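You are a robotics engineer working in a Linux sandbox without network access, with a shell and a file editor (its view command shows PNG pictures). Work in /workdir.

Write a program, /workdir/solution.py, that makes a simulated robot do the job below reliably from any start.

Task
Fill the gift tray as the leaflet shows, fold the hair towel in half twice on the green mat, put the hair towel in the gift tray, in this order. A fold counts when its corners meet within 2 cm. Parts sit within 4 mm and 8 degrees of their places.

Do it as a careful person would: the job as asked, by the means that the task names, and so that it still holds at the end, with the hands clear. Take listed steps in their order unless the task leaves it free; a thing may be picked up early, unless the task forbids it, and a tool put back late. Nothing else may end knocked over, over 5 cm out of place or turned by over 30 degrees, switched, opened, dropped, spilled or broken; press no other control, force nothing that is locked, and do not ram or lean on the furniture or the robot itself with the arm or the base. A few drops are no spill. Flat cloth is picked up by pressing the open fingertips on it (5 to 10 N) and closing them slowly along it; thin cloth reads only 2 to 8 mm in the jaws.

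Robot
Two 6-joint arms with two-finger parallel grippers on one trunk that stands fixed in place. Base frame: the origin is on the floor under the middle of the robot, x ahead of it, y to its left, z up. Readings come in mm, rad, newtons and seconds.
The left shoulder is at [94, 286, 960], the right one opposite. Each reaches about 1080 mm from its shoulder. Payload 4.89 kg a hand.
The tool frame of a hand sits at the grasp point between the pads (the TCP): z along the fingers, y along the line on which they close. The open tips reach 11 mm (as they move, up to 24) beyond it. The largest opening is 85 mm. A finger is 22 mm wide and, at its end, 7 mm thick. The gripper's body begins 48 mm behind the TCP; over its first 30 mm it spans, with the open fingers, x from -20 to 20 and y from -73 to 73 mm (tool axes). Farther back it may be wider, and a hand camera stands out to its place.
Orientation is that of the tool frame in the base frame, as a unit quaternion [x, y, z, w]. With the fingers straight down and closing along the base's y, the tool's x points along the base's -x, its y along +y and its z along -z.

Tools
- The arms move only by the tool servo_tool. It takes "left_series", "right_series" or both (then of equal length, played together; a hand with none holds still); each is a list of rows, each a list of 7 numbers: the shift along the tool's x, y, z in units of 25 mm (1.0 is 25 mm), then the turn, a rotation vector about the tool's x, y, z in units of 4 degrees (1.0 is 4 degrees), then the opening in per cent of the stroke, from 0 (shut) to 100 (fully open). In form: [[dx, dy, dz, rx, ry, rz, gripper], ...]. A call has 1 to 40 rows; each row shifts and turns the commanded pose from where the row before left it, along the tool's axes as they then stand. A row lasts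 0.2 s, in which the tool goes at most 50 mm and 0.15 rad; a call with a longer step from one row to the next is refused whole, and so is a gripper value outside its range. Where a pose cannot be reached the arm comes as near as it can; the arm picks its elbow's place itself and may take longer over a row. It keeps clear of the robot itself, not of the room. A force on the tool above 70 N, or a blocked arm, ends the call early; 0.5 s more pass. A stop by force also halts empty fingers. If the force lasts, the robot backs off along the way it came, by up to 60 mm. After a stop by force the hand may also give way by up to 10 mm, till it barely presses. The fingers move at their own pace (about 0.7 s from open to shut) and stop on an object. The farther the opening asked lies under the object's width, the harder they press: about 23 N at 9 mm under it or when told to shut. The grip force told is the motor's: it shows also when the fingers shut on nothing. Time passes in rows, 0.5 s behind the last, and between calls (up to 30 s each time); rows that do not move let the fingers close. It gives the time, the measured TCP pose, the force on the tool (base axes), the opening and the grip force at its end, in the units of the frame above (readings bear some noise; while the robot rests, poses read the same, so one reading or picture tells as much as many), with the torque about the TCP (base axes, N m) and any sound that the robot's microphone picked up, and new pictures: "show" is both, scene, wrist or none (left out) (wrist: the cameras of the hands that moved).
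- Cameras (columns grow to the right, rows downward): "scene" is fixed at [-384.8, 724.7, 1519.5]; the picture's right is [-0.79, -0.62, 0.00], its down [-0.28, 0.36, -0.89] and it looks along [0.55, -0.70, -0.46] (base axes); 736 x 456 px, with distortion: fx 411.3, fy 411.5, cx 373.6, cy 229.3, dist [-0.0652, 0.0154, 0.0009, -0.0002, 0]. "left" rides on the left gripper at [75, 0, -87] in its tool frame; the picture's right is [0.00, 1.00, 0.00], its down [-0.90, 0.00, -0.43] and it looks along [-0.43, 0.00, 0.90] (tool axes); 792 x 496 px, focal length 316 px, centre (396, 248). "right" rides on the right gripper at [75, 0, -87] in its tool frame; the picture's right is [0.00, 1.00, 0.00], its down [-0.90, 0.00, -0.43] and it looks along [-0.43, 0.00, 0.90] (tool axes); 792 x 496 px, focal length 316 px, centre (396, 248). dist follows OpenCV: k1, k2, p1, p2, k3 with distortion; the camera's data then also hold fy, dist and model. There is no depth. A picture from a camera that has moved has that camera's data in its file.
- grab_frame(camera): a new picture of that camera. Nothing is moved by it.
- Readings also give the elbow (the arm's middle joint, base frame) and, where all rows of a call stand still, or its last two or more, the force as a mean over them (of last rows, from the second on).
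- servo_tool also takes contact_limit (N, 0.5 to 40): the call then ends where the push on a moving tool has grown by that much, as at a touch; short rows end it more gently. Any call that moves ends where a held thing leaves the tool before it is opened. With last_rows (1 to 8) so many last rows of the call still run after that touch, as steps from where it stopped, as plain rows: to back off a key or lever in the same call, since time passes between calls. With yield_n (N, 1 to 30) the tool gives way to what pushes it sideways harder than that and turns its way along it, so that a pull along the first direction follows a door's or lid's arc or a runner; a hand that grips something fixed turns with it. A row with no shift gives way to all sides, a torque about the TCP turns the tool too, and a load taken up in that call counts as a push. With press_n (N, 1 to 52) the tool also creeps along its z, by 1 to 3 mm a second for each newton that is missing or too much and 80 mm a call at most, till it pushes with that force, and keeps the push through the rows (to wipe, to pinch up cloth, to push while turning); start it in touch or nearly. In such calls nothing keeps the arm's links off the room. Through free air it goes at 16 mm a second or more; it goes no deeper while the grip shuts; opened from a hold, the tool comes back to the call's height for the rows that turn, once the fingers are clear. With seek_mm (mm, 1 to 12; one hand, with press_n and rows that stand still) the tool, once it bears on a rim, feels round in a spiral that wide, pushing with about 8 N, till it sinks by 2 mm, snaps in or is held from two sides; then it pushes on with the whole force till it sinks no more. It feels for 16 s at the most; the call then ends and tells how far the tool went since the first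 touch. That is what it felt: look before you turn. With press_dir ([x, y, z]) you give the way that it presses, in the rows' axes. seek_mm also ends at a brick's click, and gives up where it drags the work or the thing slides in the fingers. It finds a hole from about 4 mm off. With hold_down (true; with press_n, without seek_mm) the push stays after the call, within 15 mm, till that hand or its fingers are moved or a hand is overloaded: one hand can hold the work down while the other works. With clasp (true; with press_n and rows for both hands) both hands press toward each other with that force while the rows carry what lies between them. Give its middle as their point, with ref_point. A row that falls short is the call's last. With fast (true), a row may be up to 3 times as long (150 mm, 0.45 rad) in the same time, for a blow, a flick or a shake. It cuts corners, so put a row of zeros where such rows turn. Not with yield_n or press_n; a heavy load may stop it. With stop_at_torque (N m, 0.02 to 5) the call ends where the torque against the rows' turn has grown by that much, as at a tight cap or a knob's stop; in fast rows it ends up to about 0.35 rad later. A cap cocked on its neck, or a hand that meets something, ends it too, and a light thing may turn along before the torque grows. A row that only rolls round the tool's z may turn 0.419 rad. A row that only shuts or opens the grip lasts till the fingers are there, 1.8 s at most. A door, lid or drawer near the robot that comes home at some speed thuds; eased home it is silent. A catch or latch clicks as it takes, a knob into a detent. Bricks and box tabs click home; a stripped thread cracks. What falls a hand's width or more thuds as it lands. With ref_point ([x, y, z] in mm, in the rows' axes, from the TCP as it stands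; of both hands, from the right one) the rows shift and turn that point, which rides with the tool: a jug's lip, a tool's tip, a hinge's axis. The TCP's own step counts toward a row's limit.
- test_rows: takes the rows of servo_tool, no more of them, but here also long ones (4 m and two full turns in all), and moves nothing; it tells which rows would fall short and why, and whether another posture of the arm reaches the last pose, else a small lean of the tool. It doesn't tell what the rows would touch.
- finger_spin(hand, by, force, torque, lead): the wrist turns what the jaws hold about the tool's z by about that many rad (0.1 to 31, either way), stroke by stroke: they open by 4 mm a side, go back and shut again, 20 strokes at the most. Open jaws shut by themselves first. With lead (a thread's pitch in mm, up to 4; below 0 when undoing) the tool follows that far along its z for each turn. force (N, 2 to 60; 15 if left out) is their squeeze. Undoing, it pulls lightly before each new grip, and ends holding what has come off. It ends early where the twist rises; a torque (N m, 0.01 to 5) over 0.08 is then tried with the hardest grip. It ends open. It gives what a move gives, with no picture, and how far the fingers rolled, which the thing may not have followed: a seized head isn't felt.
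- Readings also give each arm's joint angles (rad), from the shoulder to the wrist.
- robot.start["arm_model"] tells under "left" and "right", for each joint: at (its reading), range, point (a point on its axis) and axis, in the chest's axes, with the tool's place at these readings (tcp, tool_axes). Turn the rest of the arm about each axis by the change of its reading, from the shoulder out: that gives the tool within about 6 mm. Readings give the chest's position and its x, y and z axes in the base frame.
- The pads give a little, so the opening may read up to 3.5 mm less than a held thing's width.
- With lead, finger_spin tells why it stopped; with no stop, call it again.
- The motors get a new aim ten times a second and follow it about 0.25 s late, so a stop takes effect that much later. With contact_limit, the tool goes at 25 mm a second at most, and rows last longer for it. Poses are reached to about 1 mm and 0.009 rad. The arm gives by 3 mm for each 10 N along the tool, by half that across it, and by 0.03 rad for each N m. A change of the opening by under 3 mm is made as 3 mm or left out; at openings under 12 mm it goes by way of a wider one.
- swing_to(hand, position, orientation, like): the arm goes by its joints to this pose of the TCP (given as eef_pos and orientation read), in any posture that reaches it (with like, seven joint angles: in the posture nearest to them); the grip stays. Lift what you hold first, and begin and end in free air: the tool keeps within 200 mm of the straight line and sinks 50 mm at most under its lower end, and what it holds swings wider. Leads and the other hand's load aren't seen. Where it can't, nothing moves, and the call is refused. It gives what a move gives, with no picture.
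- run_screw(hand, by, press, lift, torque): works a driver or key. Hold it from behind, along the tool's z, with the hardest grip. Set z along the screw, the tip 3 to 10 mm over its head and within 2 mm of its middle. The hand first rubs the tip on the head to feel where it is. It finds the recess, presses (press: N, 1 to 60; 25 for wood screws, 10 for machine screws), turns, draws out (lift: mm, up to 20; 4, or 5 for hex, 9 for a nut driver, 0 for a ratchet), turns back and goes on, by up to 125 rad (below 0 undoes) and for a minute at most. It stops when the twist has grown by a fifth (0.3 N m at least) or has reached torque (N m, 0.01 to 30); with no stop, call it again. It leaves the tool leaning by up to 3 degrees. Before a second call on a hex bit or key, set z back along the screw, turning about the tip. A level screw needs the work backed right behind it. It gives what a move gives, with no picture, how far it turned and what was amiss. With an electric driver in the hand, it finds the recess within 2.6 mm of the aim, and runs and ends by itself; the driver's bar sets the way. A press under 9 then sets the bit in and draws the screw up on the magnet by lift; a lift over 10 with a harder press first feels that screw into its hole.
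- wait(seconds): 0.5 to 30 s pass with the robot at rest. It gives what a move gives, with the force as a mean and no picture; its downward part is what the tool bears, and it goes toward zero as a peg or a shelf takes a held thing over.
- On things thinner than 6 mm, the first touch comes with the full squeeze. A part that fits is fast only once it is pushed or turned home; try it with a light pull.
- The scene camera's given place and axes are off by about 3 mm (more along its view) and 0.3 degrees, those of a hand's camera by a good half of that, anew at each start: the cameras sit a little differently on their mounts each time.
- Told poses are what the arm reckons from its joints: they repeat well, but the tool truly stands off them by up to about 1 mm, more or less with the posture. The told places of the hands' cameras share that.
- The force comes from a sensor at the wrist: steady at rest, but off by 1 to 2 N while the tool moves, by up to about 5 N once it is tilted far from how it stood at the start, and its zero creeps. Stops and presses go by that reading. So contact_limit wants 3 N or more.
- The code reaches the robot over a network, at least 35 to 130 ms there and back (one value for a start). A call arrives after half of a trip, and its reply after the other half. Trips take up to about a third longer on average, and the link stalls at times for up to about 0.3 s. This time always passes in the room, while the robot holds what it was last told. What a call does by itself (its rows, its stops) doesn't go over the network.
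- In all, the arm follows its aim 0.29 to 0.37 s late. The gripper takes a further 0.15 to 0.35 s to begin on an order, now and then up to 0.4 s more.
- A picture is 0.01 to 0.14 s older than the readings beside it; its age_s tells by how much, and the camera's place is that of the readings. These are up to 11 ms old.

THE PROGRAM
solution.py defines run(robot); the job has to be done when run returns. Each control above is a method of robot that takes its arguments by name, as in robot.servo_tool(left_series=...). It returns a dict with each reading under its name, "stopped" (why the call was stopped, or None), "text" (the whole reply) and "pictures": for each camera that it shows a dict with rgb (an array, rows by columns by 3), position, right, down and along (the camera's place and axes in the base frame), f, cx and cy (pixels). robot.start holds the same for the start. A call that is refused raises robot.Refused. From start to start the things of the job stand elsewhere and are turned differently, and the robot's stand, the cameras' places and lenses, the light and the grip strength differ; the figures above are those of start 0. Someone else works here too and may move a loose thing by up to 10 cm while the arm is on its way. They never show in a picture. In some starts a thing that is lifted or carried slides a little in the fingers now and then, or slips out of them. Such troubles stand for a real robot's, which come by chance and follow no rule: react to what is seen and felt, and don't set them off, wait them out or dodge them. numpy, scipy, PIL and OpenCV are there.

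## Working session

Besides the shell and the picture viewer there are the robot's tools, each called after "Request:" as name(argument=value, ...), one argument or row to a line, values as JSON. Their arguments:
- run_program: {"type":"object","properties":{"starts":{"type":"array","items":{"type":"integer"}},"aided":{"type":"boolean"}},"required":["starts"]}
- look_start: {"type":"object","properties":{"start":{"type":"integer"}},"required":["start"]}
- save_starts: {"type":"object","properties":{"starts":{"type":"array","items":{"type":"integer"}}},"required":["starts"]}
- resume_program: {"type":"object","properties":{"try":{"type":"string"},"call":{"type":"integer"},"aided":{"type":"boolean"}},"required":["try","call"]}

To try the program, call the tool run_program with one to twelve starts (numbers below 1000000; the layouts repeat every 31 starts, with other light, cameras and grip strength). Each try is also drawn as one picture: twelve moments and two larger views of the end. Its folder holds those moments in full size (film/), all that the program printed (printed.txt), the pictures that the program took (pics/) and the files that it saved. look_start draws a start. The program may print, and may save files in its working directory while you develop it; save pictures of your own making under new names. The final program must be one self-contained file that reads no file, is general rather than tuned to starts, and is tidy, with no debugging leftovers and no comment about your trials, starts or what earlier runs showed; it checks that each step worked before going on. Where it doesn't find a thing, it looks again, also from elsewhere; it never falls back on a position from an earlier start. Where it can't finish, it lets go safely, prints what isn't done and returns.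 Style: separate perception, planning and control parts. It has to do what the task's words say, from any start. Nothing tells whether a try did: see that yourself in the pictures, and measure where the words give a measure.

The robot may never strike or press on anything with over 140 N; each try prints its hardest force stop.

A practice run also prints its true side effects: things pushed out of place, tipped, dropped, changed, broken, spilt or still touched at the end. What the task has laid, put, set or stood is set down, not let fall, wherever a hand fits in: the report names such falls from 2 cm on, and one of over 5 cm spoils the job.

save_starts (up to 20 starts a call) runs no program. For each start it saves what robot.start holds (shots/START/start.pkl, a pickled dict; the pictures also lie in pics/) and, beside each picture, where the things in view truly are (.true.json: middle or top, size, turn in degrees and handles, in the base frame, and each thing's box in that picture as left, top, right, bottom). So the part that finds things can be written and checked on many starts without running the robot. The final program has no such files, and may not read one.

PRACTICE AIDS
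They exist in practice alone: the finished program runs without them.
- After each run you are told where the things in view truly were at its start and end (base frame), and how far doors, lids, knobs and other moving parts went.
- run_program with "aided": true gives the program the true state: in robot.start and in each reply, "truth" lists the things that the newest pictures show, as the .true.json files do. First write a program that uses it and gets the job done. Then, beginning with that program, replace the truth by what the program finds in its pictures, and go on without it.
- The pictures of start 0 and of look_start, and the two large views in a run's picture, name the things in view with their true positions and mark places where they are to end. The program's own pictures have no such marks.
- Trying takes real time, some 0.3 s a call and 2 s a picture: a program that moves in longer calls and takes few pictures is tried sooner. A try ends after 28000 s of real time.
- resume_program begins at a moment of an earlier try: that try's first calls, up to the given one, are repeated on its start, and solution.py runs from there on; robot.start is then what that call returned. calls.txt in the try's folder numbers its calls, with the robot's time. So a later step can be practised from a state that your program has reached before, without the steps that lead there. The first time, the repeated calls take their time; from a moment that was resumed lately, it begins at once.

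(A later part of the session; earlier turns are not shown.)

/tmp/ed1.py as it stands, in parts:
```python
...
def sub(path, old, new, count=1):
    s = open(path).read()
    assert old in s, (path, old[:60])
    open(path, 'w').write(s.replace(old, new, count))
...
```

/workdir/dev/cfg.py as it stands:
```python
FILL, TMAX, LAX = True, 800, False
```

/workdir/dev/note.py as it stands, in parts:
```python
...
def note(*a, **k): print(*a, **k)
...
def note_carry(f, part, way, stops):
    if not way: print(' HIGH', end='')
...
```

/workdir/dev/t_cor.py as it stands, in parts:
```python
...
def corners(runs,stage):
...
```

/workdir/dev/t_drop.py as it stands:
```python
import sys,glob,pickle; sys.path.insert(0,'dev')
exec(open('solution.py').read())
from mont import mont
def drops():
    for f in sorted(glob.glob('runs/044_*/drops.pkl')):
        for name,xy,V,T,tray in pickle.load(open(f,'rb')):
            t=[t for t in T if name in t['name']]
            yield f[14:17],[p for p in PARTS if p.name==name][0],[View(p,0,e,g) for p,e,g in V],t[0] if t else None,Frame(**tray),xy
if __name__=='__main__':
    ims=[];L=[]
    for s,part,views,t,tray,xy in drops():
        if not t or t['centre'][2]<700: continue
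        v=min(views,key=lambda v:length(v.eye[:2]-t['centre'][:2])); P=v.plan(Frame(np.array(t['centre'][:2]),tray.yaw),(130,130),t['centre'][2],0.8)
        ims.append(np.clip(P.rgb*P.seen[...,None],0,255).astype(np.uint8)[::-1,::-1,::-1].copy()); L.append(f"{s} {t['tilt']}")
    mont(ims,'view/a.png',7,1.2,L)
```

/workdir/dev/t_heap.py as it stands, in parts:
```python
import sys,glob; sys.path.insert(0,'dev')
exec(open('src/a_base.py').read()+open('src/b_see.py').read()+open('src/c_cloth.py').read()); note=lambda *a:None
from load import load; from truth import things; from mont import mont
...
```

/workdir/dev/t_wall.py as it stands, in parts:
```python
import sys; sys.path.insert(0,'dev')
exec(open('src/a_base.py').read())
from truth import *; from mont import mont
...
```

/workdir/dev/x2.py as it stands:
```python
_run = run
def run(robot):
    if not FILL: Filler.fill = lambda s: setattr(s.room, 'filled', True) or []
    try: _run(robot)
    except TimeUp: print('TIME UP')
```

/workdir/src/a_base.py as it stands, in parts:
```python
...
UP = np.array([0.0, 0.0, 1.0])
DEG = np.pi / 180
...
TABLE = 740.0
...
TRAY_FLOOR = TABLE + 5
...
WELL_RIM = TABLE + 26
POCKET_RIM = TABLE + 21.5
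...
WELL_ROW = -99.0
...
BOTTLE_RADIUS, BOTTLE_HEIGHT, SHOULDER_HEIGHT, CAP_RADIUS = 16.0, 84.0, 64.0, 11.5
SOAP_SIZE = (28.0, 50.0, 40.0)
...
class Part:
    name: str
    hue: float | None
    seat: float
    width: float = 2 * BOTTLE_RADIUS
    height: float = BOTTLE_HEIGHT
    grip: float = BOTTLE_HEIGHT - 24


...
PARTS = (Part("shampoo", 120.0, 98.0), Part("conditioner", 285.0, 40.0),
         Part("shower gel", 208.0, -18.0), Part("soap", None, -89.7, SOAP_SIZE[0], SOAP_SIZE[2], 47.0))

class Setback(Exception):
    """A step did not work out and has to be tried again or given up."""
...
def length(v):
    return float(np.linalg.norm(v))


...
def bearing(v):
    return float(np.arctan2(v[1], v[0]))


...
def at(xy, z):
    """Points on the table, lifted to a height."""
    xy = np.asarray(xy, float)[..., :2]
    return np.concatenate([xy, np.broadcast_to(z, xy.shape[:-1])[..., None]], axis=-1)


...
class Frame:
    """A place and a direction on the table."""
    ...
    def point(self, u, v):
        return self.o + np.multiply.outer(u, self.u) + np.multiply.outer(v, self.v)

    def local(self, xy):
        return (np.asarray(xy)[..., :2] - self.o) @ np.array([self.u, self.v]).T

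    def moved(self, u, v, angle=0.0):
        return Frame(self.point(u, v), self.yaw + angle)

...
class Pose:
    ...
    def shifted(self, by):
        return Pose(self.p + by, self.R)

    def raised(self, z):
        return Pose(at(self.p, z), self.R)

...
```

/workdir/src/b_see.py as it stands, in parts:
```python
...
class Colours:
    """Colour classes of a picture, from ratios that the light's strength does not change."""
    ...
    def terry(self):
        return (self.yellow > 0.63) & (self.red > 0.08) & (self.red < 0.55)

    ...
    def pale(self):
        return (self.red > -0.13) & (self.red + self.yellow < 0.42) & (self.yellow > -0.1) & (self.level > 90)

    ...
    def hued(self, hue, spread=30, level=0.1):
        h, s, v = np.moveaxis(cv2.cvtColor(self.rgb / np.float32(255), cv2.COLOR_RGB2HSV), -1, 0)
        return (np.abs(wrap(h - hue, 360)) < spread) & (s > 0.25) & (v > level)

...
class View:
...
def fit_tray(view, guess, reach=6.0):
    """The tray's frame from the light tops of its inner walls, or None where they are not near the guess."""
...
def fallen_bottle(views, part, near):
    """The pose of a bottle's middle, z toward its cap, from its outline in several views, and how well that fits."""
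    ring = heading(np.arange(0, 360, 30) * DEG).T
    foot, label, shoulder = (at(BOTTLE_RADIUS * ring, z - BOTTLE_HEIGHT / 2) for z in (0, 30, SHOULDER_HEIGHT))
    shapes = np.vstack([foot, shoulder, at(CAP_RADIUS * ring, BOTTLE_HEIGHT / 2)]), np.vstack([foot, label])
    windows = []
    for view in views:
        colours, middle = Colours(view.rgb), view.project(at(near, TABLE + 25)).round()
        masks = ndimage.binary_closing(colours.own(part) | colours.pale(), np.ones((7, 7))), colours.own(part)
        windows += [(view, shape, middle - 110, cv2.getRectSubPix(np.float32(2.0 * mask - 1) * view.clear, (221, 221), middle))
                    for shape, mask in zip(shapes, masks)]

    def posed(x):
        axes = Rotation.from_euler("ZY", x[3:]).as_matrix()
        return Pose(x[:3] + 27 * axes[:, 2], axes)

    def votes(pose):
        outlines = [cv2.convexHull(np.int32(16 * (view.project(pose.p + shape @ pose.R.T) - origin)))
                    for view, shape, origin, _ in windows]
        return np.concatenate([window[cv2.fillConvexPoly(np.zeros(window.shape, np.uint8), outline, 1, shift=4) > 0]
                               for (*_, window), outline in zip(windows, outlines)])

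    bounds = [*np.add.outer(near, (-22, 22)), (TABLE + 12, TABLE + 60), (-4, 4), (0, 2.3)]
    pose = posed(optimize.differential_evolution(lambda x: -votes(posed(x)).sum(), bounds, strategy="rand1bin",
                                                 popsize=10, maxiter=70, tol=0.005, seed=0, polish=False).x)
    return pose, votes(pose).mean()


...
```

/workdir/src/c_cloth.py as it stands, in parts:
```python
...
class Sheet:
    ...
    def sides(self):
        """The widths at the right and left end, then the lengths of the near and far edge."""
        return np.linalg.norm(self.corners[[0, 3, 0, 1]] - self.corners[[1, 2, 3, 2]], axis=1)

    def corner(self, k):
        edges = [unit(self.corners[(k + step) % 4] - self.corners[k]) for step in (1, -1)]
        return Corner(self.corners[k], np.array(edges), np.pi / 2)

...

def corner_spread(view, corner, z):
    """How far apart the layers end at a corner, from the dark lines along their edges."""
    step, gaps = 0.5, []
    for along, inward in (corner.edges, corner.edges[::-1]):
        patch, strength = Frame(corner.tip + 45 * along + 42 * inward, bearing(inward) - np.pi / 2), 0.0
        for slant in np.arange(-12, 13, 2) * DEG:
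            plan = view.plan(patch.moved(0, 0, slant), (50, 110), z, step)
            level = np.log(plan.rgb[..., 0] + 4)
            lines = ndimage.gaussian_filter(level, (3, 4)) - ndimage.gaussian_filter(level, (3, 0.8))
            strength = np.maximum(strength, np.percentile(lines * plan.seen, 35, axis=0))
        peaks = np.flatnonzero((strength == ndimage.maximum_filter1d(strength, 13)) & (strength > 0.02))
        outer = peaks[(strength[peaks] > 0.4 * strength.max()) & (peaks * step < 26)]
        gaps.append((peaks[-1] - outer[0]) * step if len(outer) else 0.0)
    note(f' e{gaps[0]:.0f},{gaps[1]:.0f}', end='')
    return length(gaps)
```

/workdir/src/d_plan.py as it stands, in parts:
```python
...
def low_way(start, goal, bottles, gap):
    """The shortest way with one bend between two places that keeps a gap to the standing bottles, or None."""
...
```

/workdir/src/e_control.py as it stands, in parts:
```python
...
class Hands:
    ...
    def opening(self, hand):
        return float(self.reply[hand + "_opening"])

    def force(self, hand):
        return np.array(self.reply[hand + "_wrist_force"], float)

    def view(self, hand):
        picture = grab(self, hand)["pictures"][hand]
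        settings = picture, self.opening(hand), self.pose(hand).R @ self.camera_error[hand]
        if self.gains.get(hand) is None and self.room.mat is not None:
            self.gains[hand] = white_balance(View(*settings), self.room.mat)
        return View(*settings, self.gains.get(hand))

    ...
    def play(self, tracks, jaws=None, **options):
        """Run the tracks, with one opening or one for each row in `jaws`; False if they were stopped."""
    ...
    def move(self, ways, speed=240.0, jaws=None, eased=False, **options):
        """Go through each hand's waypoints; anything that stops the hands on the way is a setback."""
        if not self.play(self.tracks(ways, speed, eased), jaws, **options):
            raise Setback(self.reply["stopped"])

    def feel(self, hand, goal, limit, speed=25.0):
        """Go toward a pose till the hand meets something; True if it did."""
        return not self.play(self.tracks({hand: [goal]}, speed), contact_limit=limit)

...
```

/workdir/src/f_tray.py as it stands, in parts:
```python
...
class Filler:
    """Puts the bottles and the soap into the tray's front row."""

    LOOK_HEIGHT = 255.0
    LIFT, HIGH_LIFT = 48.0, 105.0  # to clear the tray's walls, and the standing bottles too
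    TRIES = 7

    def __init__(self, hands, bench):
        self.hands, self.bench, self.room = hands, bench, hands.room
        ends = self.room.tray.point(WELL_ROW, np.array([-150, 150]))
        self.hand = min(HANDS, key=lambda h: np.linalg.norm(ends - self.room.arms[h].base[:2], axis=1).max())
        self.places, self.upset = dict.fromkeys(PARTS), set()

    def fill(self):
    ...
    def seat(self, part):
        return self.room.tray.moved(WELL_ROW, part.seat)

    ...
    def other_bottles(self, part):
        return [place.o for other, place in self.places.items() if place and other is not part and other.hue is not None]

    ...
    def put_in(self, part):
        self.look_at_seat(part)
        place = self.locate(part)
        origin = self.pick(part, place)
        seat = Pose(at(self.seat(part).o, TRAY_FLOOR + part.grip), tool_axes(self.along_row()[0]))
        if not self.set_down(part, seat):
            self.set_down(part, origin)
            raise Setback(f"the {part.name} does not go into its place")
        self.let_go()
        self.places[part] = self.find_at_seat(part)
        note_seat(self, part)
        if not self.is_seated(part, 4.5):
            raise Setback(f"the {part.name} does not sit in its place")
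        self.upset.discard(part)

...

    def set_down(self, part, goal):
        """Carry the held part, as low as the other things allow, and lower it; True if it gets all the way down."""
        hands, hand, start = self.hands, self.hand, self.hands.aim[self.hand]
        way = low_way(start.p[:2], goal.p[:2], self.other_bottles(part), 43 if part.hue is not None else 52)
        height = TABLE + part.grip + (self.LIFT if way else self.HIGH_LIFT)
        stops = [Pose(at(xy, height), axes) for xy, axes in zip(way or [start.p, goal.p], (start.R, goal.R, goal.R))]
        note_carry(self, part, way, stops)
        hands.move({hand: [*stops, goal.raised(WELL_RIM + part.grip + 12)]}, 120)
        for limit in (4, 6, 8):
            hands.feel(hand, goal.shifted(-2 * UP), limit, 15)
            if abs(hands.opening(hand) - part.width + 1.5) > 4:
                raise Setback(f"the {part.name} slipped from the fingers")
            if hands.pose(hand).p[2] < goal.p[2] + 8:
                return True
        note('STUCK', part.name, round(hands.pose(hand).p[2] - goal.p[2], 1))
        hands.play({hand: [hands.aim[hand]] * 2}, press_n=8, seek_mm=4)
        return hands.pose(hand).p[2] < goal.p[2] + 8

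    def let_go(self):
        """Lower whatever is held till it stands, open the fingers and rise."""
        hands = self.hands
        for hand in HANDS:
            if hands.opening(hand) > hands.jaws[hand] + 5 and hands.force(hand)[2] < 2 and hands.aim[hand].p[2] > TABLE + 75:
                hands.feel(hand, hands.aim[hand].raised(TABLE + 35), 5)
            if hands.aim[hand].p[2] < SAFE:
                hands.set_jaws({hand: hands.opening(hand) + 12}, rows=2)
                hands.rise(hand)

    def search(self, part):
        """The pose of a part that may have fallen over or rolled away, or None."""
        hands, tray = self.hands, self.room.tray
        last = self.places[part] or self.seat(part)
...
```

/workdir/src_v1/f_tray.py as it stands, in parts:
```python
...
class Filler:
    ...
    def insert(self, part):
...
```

```bash
cd /workdir && cat dev/t_fall.py; echo ------; cat dev/t_cor.py; echo ------; cat dev/t_dec.py; echo -----; cat /tmp/ed1.py | head -12; head -8 /tmp/ed2.py; ls; ls runs 2>/dev/null | tail -30
```

```text
import sys,glob; sys.path.insert(0,'dev')
exec(open('solution.py').read()); note=lambda *a,**k:None
from load import load; from mont import mont
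M=Frame(np.array([775.,45]),0); r='runs/052_start789/pics/'
g=white_balance(View(load(r+'002_left.json'),0),M) if glob.glob(r+'002_left.json') else white_balance(View(load(r+'000_left.json'),85),M)
ims=[]
for ks,near in (((78,80,83),(673,548)),((102,104,106),(905,422))):
    V=[View(load(r+f'{k:03d}_left.json'),0,0,g) for k in ks]; near=np.array(near,float)
    if ks[0]==78: near=find_part(View(load(r+'076_left.json'),0,0,g),PARTS[0],Frame(np.array([626.,559]),0),(360,560)).o; v=View(load(r+'076_left.json'),0,0,g); ims.append(cv2.getRectSubPix(np.uint8(np.clip(v.rgb,0,255))[...,::-1].copy(),(180,180),tuple(map(float,v.project(np.array([675,544,755.]))))))
    pose,fit=fallen_bottle(V,PARTS[0],near); print(near,pose.p.round(),pose.R[:,2].round(2),fit)
    for v in V:
        im=np.clip(v.rgb,0,255).astype(np.uint8)[...,::-1].copy(); a,b=v.project(np.array([pose.p-42*pose.R[:,2],pose.p+42*pose.R[:,2]])).astype(int)
        cv2.arrowedLine(im,tuple(a),tuple(b),(0,0,255),1); c=v.project(pose.p).astype(int); ims.append(cv2.getRectSubPix(im,(180,180),(float(c[0]),float(c[1]))))
mont(ims,'view/a.png',7,1.0)
print(g)
v=View(load(r+'076_left.json'),0,0,g); P=v.plan(Frame(np.array([655.,549]),0),(8,8),TABLE+25,2.); print(cv2.cvtColor(P.rgb/np.float32(255),cv2.COLOR_RGB2HSV).mean((0,1)),P.seen.all())
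for around in (Frame(np.array([626.,559]),0),):
    plan = v.plan(around, (520, 900), TABLE + 25, 2.0); m=Colours(plan.rgb).own(PARTS[0]) & plan.seen
    labels, count = ndimage.label(ndimage.binary_opening(m, np.ones((6, 6)))); print(m.sum()*4,[(int((labels==k+1).sum()*4),plan.places()[labels==k+1].mean(0).round()) for k in range(count)])
for run in sorted(glob.glob('runs/052*')):
    s=int(run.split('start')[1]); from truth import things; T=things(s%31); m=T.get('green mat') or dict(top=[855,175],yaw=0); M=Frame(np.array(m['top'][:2],float),m['yaw']*DEG+np.pi/2)
    fs=[load(f) for f in sorted(glob.glob(run+'/pics/*[tl].json'))[2:9]]; p=[f for f in fs if abs(f['position'][2]-TABLE-340)<2][0]; v=View(p,0,0,white_balance(View(p,0),M)); out=[]
    for part in PARTS[:3]:
        c=np.array(T['mini '+part.name]['centre'][:2]); pts=at(c+16*unit(v.eye[:2]-c),TABLE+15)[None,None]; out.append(cv2.cvtColor(v.sample(v.rgb,pts)/np.float32(255),cv2.COLOR_RGB2HSV)[0,0].round(2).tolist())
    print(s,[[round(h),round(a,2),round(b,2)] for h,a,b in out])
------
"""t_cor.py STAGE RUN..: corner close-ups"""
import sys,glob,pickle; sys.path.insert(0,'dev')
exec(open('solution.py').read()); out=[]; note=lambda *a,**k:out.append(a[0])
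from mont import mont
def corners(runs,stage):
  for run in runs:
    for r in sorted(glob.glob(f'runs/{run}')):
        try: L=pickle.load(open(r+'/close.pkl','rb'))
        except Exception: continue
        for k,(st,pics,c,err,gains,R,mat,tray,last) in enumerate(L):
            if st!=stage: continue
            (h,p),=pics.items(); v=View(p,0,R[h]@err[h],gains.get(h)); S=Sheet(last); second=k and L[k-1][0]==st and (L[k-1][8]==last).all()
            if st>1 and second: continue
            yield r.split('start')[1]+f'.{k}',v,S,S.corner(2 if second else 1),c,(MAT_TOP+9,MAT_TOP+16,TRAY_FLOOR+16)[st-1]
if __name__=='__main__':
    ims=[];Ls=[]
    for name,v,S,K,c,z in corners(sys.argv[2:],int(sys.argv[1])):
        F=Frame(K.tip-25*K.outward,S.frame.yaw); P=v.plan(F,(80,80),z,0.5); im=np.clip(P.rgb,0,255).astype(np.uint8)[::-1,::-1,::-1].copy()
        for k,p in enumerate(c): cv2.circle(im,tuple(((40-F.local(p)[::-1])*2).round().astype(int)),2,(0,0,255),1)
        corner_spread(v,K,z); ims.append(im); Ls.append(name+out[-1])
    mont(ims,'view/a.png',9,1.0,Ls)
------
"""t_dec.py RUN PIC: replay a spreading decision"""
import sys; sys.path.insert(0,'dev')
from t_run import *
import pickle
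run,k=sys.argv[1:3]; M,W,out=looks(run); s=int(run.split('start')[1]); st=pickle.load(open(f'shots/{s%31}/start.pkl','rb'))
room=Room(st); room.mat=M; room.tray=M.moved(55,390); room.filled=True
d=[d for f,d in out if f.split('/')[-1].startswith(k)][0]; C=Cloth([View(d,0,0,white_balance(View(d,0),M))],M,room.tray)
print('astray',length(C.centre-W.o))
for a,b in corner_pairs(C,W,[],[])[:5]:
    side=np.sign(leftward(b.tip-a.tip)@(a.outward+b.outward))
    print(a.tip.round(),b.tip.round(),round(length(a.tip-b.tip)),round(C.stripe_between(a.tip,b.tip),2),side,[[len(list(itertools.islice(spreadings(room,W,sense,*c),5))) for c in(('left',a,b),('right',b,a))] for sense in(side,-side)],plan_opening(room,W,[(a,b)]) is not None)
-----
import re
def sub(path, old, new, count=1):
    s = open(path).read()
    assert old in s, (path, old[:60])
    open(path, 'w').write(s.replace(old, new, count))
P='src/d_plan2.py'
sub(P, "yaw = frame.yaw + (skew * TUNE['skew'] - side * 90) * DEG", "yaw = frame.yaw + (skew * 18 - side * 90) * DEG")
sub(P, "return fingertips(frame.point(across + TUNE['across'][int(side > 0)] + 6 * (1 - share), along - TUNE['inset'][int(side > 0)] * side + slack * (roll > 0)), height, axes)",
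       "return fingertips(frame.point(across + 5.5 - 6 * share, along - 28 * side + slack * (roll > 0)), height, axes)")
sub(P, '''    PULL = 40.0

    def further(self, distance, rise=0.0):
exec(open('/tmp/ed1.py').read().split("P='src")[0])
def between(path, a, b, new):
    s = open(path).read(); i = s.index(a); j = s.index(b, i) if b else len(s)
    open(path, 'w').write(s[:i] + new + s[j:])
P='src/b_see.py'
sub(P, '''    cream = colours.pale() & (colours.level > 0.65 * np.percentile(colours.level[plan.seen], 99.5))
''', '''    cream = colours.cream() & (colours.level > 0.5 * np.percentile(colours.level[plan.seen], 99.5))
''')
__pycache__
bay.pkl
dev
flat.pkl
fold1.pkl
fold2.pkl
pics
runs
shots
solution.py
src
src_v1
src_v2
start0
view
047_start714
047_start716
047_start733
048_start745
049_start745
050_start744
050_start747
050_start748
050_start749
050_start751
050_start752
050_start753
050_start756
050_start758
050_start761
050_start764
050_start772
051_start775
052_start776
052_start778
052_start779
052_start780
052_start782
052_start783
052_start784
052_start787
052_start789
052_start792
052_start795
052_start803
```

```bash
cd /workdir && cp -r src src_v3 && cat > /tmp/ed5.py <<'EOF'
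exec(open('/tmp/ed1.py').read().split("P='src")[0])
def between(path, a, b, new):
    s = open(path).read(); i = s.index(a); j = s.index(b, i) if b else len(s)
    open(path, 'w').write(s[:i] + new + s[j:])
P='src/b_see.py'
sub(P, "(s > 0.25) & (v > level)", "(s > np.where(v > 0.6, 0.15, 0.25)) & (v > level)")
between(P, '''    def posed(x):''', '''    def votes(pose):''', '''    def posed(x):
        return Pose(x[:3], Rotation.from_euler("ZY", x[3:]).as_matrix())

''')
between(P, '''    bounds = [*np.add.outer(near''', '''    return pose, votes(pose).mean()''', '''    for reach in (40, 10):
        bounds = [*np.add.outer(near, (-reach, reach)), (TABLE + 12, TABLE + 66), (-4, 4), (0, np.pi)]
        pose = posed(optimize.differential_evolution(lambda x: -votes(posed(x)).sum(), bounds, strategy="rand1bin",
                                                     popsize=10, maxiter=70, tol=0.005, seed=0, polish=False).x)
        near = pose.p[:2]
''')
EOF
python3 /tmp/ed5.py && bash dev/b.sh dev/cfg.py dev/x2.py && rm -f view/a.png && time python3 dev/t_fall.py | head -5; ls dev; ls runs/04[467]*/drops.pkl
```

```text
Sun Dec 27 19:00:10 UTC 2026
[688.66666667 527.22222222] [677. 543. 754.] [ 0.97 -0.25 -0.01] 0.7884762
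[905. 422.] [914. 415. 784.] [ 0.02  0.01 -1.  ] 0.89176315
[1.19894612 1.19480329 1.20808745]
[112.28698      0.27782935   0.9140571 ] True
1448 [(752, array([649., 547.])), (360, array([795., 534.]))]
b.sh
bv.sh
cfg.py
crop.py
dry.py
dry4.py
e1.py
e10.py
e11.py
e12.py
e13.py
e14.py
e15.py
e16.py
e2.py
e3.py
e4.py
e5.py
e6.py
e7.py
e8.py
e9.py
fake.py
fitcoll.py
fitcoll2.py
fitcoll3.py
geo.py
heaps.py
last.sh
lib0.py
load.py
mk.sh
mkres.py
mkv.sh
model.py
mont.py
note.py
p1_base.py
p2_control.py
pics.sh
res.py
sub.py
summ.py
t2.py
t_close.py
t_col.py
t_cor.py
t_cor2.py
t_dec.py
t_drop.py
t_drop2.py
t_drop3.py
t_edge.py
t_end.py
t_f1.py
t_fall.py
t_heap.py
t_held.py
t_iv.py
t_kin.py
t_layout.py
t_len.py
t_pre.py
t_reach.py
t_ret.py
t_rim.py
t_rim2.py
t_run.py
t_sliver.py
t_soap.py
t_soap2.py
t_soap3.py
t_soap4.py
t_st.py
t_st2.py
t_stow.py
t_stow2.py
t_stow3.py
t_strip.py
t_wall.py
truth.py
x1.py
x2.py
x3.py
x4.py
x4head.py
x5.py
x6.py
x7.py
x_cloth.py
x_common.py
runs/044_start700/drops.pkl
runs/044_start701/drops.pkl
runs/044_start702/drops.pkl
runs/044_start703/drops.pkl
runs/044_start704/drops.pkl
runs/044_start705/drops.pkl
real	0m6.611s
user	0m6.558s
sys	0m0.179s
```

```bash
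cd /workdir && cat dev/t_drop3.py; echo ----; cat dev/x6.py; echo ---; cat dev/x7.py dev/mkres.py; echo; cat runs/052_start789/printed.txt | head -30
```

```text
import sys,time; sys.path.insert(0,'dev')
exec(open('dev/t_drop.py').read().split('if __name__')[0])
for s,part,views,t,tray,xy in drops():
    if not t or t['centre'][2]<700: continue
    c=np.array(t['centre']); v=min(views,key=lambda v:length(v.eye[:2]-c[:2])); w=cv2.getRectSubPix(v.rgb,(70,70),v.project(c)); C=Colours(w)
    if part.hue: m=C.hued(part.hue,0.2,0.15); hsv=cv2.cvtColor(w/255,cv2.COLOR_RGB2HSV)[m]; print(s,part.name[:4],np.percentile(hsv,(25,50,75),axis=0).T.round(2).tolist())
    else:
        w2=cv2.getRectSubPix(v.rgb,(15,15),v.project(c)); C2=Colours(np.median(w2.reshape(-1,3),0)); T=Colours(np.median(w[C.wood()&(C.level>80)],0)); print(s,'soap',round(C2.red,2),round(C2.yellow,2),round(C2.level),'table',round(T.red,2),round(T.yellow,2),round(T.level))
----
DROP = {}
def note_carry(f, part, way, stops):
    hands, h = f.hands, f.hand
    if not way: print(' HIGH', end='')
    if DROP.pop(part, 0):
        tr = hands.tracks({h: stops}, 120)[h]; u = np.array([hands.room.tray.local(p.p)[0] for p in tr]); k = max(3, min(len(tr), np.argmax(u > rng.uniform(-150, -105)) + 3)); tr = tr[:k]
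        hands.play({h: tr}, {h: [hands.jaws[h]] * (len(tr) - 3) + [60] * 3}); print('\nDROP', part.name, end=' '); raise Setback('x')
def run(robot):
    global rng
    rng = np.random.default_rng(int(robot.start['left_eef_pos'][0] * 10 + robot.start['right_eef_pos'][1] * 77) % 100000)
    DROP.update({PARTS[k]: 1 for k in rng.choice(4, 3, replace=False)})
    hands = Hands(robot, Room(robot.start)); bench = Bench(hands); bench.survey()
    print('MISSING', [p.name for p in Filler(hands, bench).fill()])
---
def tc(robot): return np.array([t for t in robot.grab_frame(camera='scene')['truth'] if 'towel' in t['name']][0]['own_corners'])
def note_hop(f, plan): print('', plan.frame.local(tc(f.hands.robot))[:, 1].round().astype(int).tolist(), end='')
def run(robot):
    f = restore(robot); f.step(); c = tc(robot); print('\n', (c - c[0]).round().astype(int).tolist())
    closeup(f, f.expected, [bearing(f.away)], [f.watcher], 250)
"""mkres.py RUN K : harness dev/res.py that restores the state of close-up K"""
import sys,glob,pickle,numpy as np
r=glob.glob('runs/'+sys.argv[1])[0]; folds,pics,c,err,gains,R,mat,tray,last=pickle.load(open(r+'/close.pkl','rb'))[int(sys.argv[2])][:9]
A=lambda v:'None' if v is None else f'np.array({np.round(v,4).tolist()})'; D=lambda d:'{'+', '.join(f'{k!r}: {A(v)}' for k,v in d.items())+'}'
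model=pickle.load(open(f"shots/{int(r.split('start')[1])%31}/start.pkl",'rb'))
open('dev/res.py','w').write(f'''
def restore(robot):
    st = {{**robot.grab_frame(camera='right'), **robot.wait(seconds=0.5)}}; st['arm_model'] = {model['arm_model']!r}
    class R:
        start = st
        def __getattr__(s, k): return getattr(robot, k)
    room = Room(st); hands = Hands(R(), room); room.mat = Frame({A(mat['o'])}, {mat['yaw']}); room.tray = Frame({A(tray['o'])}, {tray['yaw']}); room.filled = True
    hands.camera_error = {D(err)}; hands.gains = {D(gains)}; hands.jaws = dict.fromkeys(HANDS, 0.0)
    f = Folder(hands, Bench(hands)); f.folds = {folds}
    return f
''')

STUCK shampoo 19.1
STUCK shampoo 24.1
Trying again: the shampoo does not go into its place
 STOCK sham None STOCK cond None 0 [-267.0, 97.0] near 2 ([-1, -1, 0], 0)
 STOP persist:1434>put_in:1504>set_down:1545>move:1272 stopped in row 5 (left hand): the held thing left the tool; the comman {'l': ([668, 553, 848], [-0.0, -0.0, 0.0]), 'r': ([480, -460, 1080], [-0.0, -1.0, -0.0])}
Trying again: stopped in row 5 (left hand): the held thing left the tool; the commanded pose is now the measured one
 STOCK show None fallen 0.51 90 [-216.0, 88.0] near 21 ([-1, -1, 0], 82)
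 [l lean 42>40 free 8] fallen 0.54 180 [35.0, -9.0] near 7 ([1, -1, 18], 11)
 [l lean 6>5 free 100] fallen 0.59 180 [23.0, -1.0] near 5 ([1, 0, 17], 3)
 [l lean 0>3 free 97]Trying again: the shampoo does not stand
 STOCK show None fallen 0.58 180 [31.0, 2.0] near 6 ([0, -1, 20], 2)
 [l lean 0>2 free 101] fallen 0.58 180 [30.0, 1.0] near 6 ([0, -1, 17], 1)
 [l lean 0>1 free 91] fallen 0.60 180 [32.0, 0.0] near 7 ([1, -1, 18], 2)
 [l lean 0>2 free 97]Trying again: the shampoo does not stand
 STOCK show None fallen 0.59 180 [32.0, -0.0] near 6 ([1, -1, 18], 2)
 [l lean 0>2 free 99] fallen 0.57 180 [32.0, -0.0] near 6 ([0, 0, 19], 1)
 [l lean 0>1 free 100] fallen 0.59 180 [33.0, -0.0] near 6 ([0, -1, 17], 2)
 [l lean 0>2 free 98]Trying again: the shampoo does not stand
 STOCK show None fallen 0.60 180 [32.0, 0.0] near 6 ([0, -1, 16], 2)
 [l lean 0>2 free 97] fallen 0.60 180 [31.0, -0.0] near 6 ([1, -1, 16], 3)
 [l lean 0>3 free 97] fallen 0.58 180 [30.0, -0.0] near 6 ([0, 0, 18], 2)
 [l lean 0>2 free 99]Trying again: the shampoo does not stand
 STOCK show None fallen 0.59 180 [32.0, 1.0] near 7 ([1, -1, 18], 2)
 [l lean 0>2 free 99] fallen 0.57 180 [31.0, 0.0] near 7 ([1, 0, 21], 3)
 [l lean 0>3 free 102] fallen 0.58 180 [31.0, 1.0] near 7 ([0, -2, 18], 2)
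 [l lean 0>2 free 99]Trying again: the shampoo does not stand
 cond [0.6, 0.7] STOCK show None show [0.5, 0.2] soap [0.8, -0.0] fallen 0.58 180 [30.0, -0.0] near 7 ([1, -1, 19], 3)
 [l lean 0>3 free 66] fallen 0.60 180 [30.0, 1.0] near 7 ([1, -1, 17], 3)
 [l lean 0>3 free 66] fallen 0.58 180 [31.0, 2.0] near 6 ([1, -1, 19], 3)
 [l lean 0>3 free 68] STOP persist:1433>stand_up:1597>retrieve:1609>move:1272 stopped in row 5 (left hand): the held thing left the tool; the comman {'l': ([910, 425, 879], [-1.0, -0.0, -1.0]), 'r': ([481, -460, 1080], [-0.0, -1.0, 1.0])}
```

View /workdir/view/a.png

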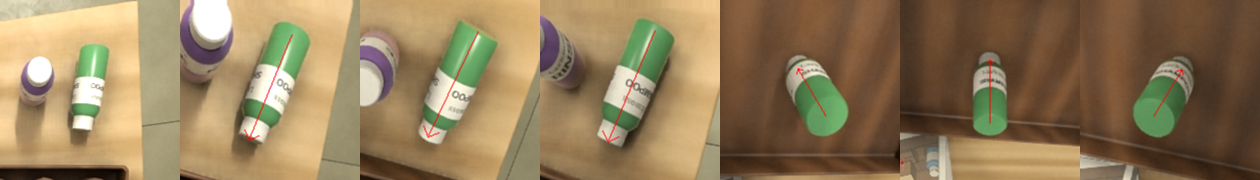

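```bash
cd /workdir && cat > /tmp/ed6.py <<'EOF'
exec(open('/tmp/ed5.py').read().split("P='src/b_see")[0])
P='src/a_base.py'
sub(P, '''    grip: float = BOTTLE_HEIGHT - 24
''', '''    grip: float = BOTTLE_HEIGHT - 24  # the grasp point's height above its foot
    slide: float = 27.0  # how far it can slide down in the fingers and still be held
    rim: float = WELL_RIM
''')
sub(P, '''Part("soap", None, -89.7, SOAP_SIZE[0], SOAP_SIZE[2], 47.0))''', '''Part("soap", None, -89.7, SOAP_SIZE[0], SOAP_SIZE[2], 47.0, 15.0, POCKET_RIM))''')
P='src/f_tray.py'
sub(P, '''    LIFT, HIGH_LIFT = 48.0, 105.0  # to clear the tray's walls, and the standing bottles too
''', '''    LIFT, HIGH_LIFT = 37.0, 91.0  # to clear the tray's walls, and the standing bottles too
''')
sub(P, '''        if not self.set_down(part, seat):
            self.set_down(part, origin)
''', '''        self.set_down(part, seat)
        if not self.is_home(part, seat):
            self.set_down(part, origin)
''')
between(P, '''    def set_down(self, part, goal):''', '''    def let_go(self):''', '''    def set_down(self, part, goal):
        """Carry the held part, as low as the other things allow, and lower it till it stands on something."""
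        hands, hand, start = self.hands, self.hand, self.hands.aim[self.hand]
        way = low_way(start.p[:2], goal.p[:2], self.other_bottles(part), 43 if part.hue is not None else 52)
        height = TABLE + part.grip + part.slide + (self.LIFT if way else self.HIGH_LIFT)
        stops = [Pose(at(xy, height), axes) for xy, axes in zip(way or [start.p, goal.p], (start.R, goal.R, goal.R))]
        note_carry(self, part, way, stops)
        hands.move({hand: [*stops, goal.raised(part.rim + part.grip + part.slide + 6)]}, 120)
        for limit in (4, 6, 8):
            hands.feel(hand, goal.shifted(-2 * UP), limit, 20)
            if abs(hands.opening(hand) - part.width + 1.5) > 4:
                raise Setback(f"the {part.name} slipped from the fingers")
            if hands.pose(hand).p[2] < goal.p[2] + 8 or hands.force(hand)[2] > 3:
                return

    def is_home(self, part, seat):
        """Whether the held part is down in its seat. One that has slid in the fingers gets there early."""
        hands, hand = self.hands, self.hand
        early = hands.pose(hand).p[2] - seat.p[2]
        if early < 8:
            return True
        tray = fit_tray(hands.view(hand), self.room.tray)
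        note(' EARLY', part.name, round(early, 1), hands.force(hand).round(), tray and self.room.tray.local(tray.o).round(1), end='')
        if tray is None or length(tray.point(WELL_ROW, part.seat) - seat.p[:2]) > 5:
            return False
        if early > part.rim - TRAY_FLOOR - 3:
            hands.play({hand: [hands.aim[hand]] * 2}, press_n=8, seek_mm=4)
            note(' SEEK', (hands.pose(hand).p - seat.p).round(1), hands.reply['text'][:160], end='')
        return hands.pose(hand).p[2] - seat.p[2] < part.slide

''')
P='src/c_cloth.py'
between(P, '''def corner_spread(view, corner, z):''', None, '''def corner_spread(view, corner, z):
    """How far apart the layers end at a corner, from the dark lines along their edges."""
    step, gaps = 0.5, []
    for along, inward in (corner.edges, corner.edges[::-1]):
        patch = Frame(corner.tip + 45 * along + 42 * inward, bearing(inward) - np.pi / 2)
        plans = [view.plan(patch.moved(0, 0, slant * DEG), (50, 110), z, step) for slant in range(-12, 13, 2)]
        strength = 0.0
        for plan in plans:
            level = ndimage.gaussian_filter(np.log(plan.rgb[..., 0] + 4), (4, 0.6))
            lines = ndimage.grey_closing(level, (1, 13)) - level
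            strength = np.maximum(strength, np.percentile(lines * plan.seen, 35, axis=0))
        colours = Colours(plans[len(plans) // 2].rgb)
        red = colours.rgb[..., 0]
        cloth = (colours.terry() | colours.pale()) & (red > 0.6 * np.median(red[:, 100:]))
        outer = np.argmax(ndimage.binary_opening(cloth.mean(0) > 0.5, np.ones(6)))
        edges = np.flatnonzero((strength == ndimage.maximum_filter1d(strength, 13)) & (strength > 0.06))
        gaps.append((edges.max(initial=outer) - outer) * step)
    note(f' e{gaps[0]:.0f},{gaps[1]:.0f}', end='')
    return length(gaps)


''')
EOF
python3 /tmp/ed6.py && bash dev/b.sh dev/cfg.py dev/x2.py && cat > dev/t_cor3.py <<'EOF'
import sys; sys.path.insert(0,'dev')
from t_cor import *
for st in (1,2,3):
  for name,v,S,K,c,z in corners(sys.argv[1:],st):
    q=(c[:,:2]-K.tip)@K.edges[::-1].T; near=np.linalg.norm(q,axis=1)<80; q=q[near][np.argsort(c[near,2])]
    m=corner_spread(v,K,z)
    print(st,name,q.T.round().astype(int).tolist(),'true',round(max([length(a-b) for a in q for b in q]+[0])),out[-1],round(m),S.sides.round().astype(int).tolist())
EOF
python3 dev/t_cor3.py '052*' '051*'
```

```text
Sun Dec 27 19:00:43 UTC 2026
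1 778.0 [[6, 4], [11, 2]] true 9  e0,0 0 [141, 134, 420, 427]
1 778.1 [[-1, 10], [6, 1]] true 12  e10,0 10 [141, 134, 420, 427]
1 779.0 [[10, 3], [13, 9]] true 8  e0,0 0 [142, 139, 419, 427]
1 779.1 [[-2, 5], [6, 3]] true 8  e6,0 6 [142, 139, 419, 427]
1 780.0 [[8, 3], [6, 1]] true 8  e0,0 0 [142, 137, 421, 424]
1 780.1 [[9, 3], [3, 8]] true 8  e6,0 6 [142, 137, 421, 424]
1 782.0 [[10, 0], [11, 4]] true 12  e0,0 0 [138, 138, 415, 424]
1 782.1 [[0, 7], [3, 1]] true 7  e8,0 8 [138, 138, 415, 424]
1 782.2 [[10, 2], [10, 4]] true 10  e0,0 0 [142, 137, 417, 426]
1 782.3 [[0, 7], [2, 2]] true 7  e8,0 8 [142, 137, 417, 426]
1 782.4 [[9, 0], [8, 2]] true 11  e0,0 0 [141, 138, 419, 423]
1 782.5 [[0, 7], [0, 2]] true 7  e7,0 7 [141, 138, 419, 423]
1 783.0 [[8, 2], [9, 3]] true 9  e0,0 0 [142, 137, 418, 427]
1 783.1 [[1, 9], [7, 1]] true 9  e6,0 6 [142, 137, 418, 427]
1 783.5 [[3, 1], [11, 0]] true 11  e0,0 0 [141, 140, 418, 428]
1 783.6 [[2, 12], [7, 3]] true 11  e10,0 10 [141, 140, 418, 428]
1 784.0 [[10, 3], [15, 4]] true 13  e0,0 0 [144, 141, 419, 428]
1 784.1 [[9, 2], [5, 10]] true 8  e8,0 8 [144, 141, 419, 428]
1 784.5 [[1, 38], [5, 11]] true 38  e0,0 0 [138, 140, 416, 422]
1 784.6 [[-1, 7], [11, 4]] true 10  e10,0 10 [138, 140, 416, 422]
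1 787.0 [[10, 2], [11, 5]] true 10  e0,0 0 [143, 138, 419, 427]
1 787.1 [[1, 8], [5, 4]] true 7  e6,0 6 [143, 138, 419, 427]
1 795.0 [[10, 4], [10, 6]] true 7  e0,0 0 [144, 141, 421, 427]
1 795.1 [[1, 9], [7, 5]] true 9  e7,0 7 [144, 141, 421, 427]
1 803.0 [[10, 3], [5, 2]] true 8  e0,0 0 [141, 139, 416, 420]
1 803.1 [[0, 5], [5, 5]] true 5  e0,0 0 [141, 139, 416, 420]
1 803.3 [[12, 2], [8, 0]] true 13  e0,0 0 [141, 138, 418, 424]
1 803.4 [[0, 8], [8, 4]] true 9  e7,0 7 [141, 138, 418, 424]
1 775.0 [[11, 3], [7, 2]] true 10  e0,0 0 [143, 139, 417, 423]
1 775.1 [[1, 6], [5, 3]] true 5  e5,0 5 [143, 139, 417, 423]
2 779.2 [[9, 1, 9, 10], [12, 8, 5, 18]] true 14  e0,10 10 [145, 145, 206, 220]
2 780.2 [[13, 6, 8, 10], [19, 14, 4, 20]] true 16  e0,12 12 [146, 144, 209, 226]
2 782.6 [[2, 15, 6, 3], [1, 37, 31, 11]] true 38  e0,8 8 [143, 144, 222, 227]
2 783.2 [[9, 2, 4, 5], [12, 5, 2, 16]] true 14  e0,14 14 [142, 144, 207, 222]
2 783.7 [[8, 5, 6, 7], [21, 10, 3, 18]] true 18  e0,10 10 [143, 144, 206, 222]
2 784.2 [[12, 3, 5, 9], [15, 4, 6, 17]] true 14  e0,11 11 [143, 145, 212, 218]
2 787.2 [[12, 4, 7, 6], [9, 5, 2, 10]] true 10  e0,6 6 [145, 146, 208, 220]
2 795.2 [[14, 8, 7, 10], [13, 10, 6, 14]] true 10  e0,8 8 [147, 147, 211, 222]
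2 803.2 [[10, 3, 9, 7], [16, 14, 1, 16]] true 16  e0,12 12 [141, 142, 210, 222]
2 803.5 [[11, 0, 5, 10], [4, -3, 0, 4]] true 13  e6,2 6 [141, 145, 205, 214]
2 775.2 [[12, 3, 12, 5], [10, 6, 1, 15]] true 15  e0,8 8 [143, 145, 207, 218]
3 779.4 [[8, 5, 12, 14], [12, 5, 3, 15]] true 13  e0,8 8 [149, 135, 209, 215]
3 780.4 [[17, 13, 12, 12], [11, 5, 3, 20]] true 17  e0,12 12 [151, 132, 206, 221]
3 782.8 [[9, 18, 15, 7], [-4, 34, 26, 9]] true 39  e0,9 9 [150, 136, 225, 228]
3 783.4 [[10, 10, 8, 8], [14, 1, 11, 24]] true 23  e0,20 20 [144, 139, 208, 226]
3 784.4 [[17, 12, 9, 11], [13, 1, 14, 25]] true 24  e0,20 20 [150, 139, 211, 219]
3 787.4 [[12, 8, 10, 11], [17, 10, 8, 20]] true 12  e0,10 10 [144, 131, 198, 225]
3 795.4 [[17, 13, 12, 11], [20, 10, 8, 25]] true 17  e0,14 14 [155, 136, 209, 222]
3 803.7 [[18, 11, 11, 18], [7, -8, 3, 5]] true 17  e6,9 11 [146, 144, 203, 208]
```

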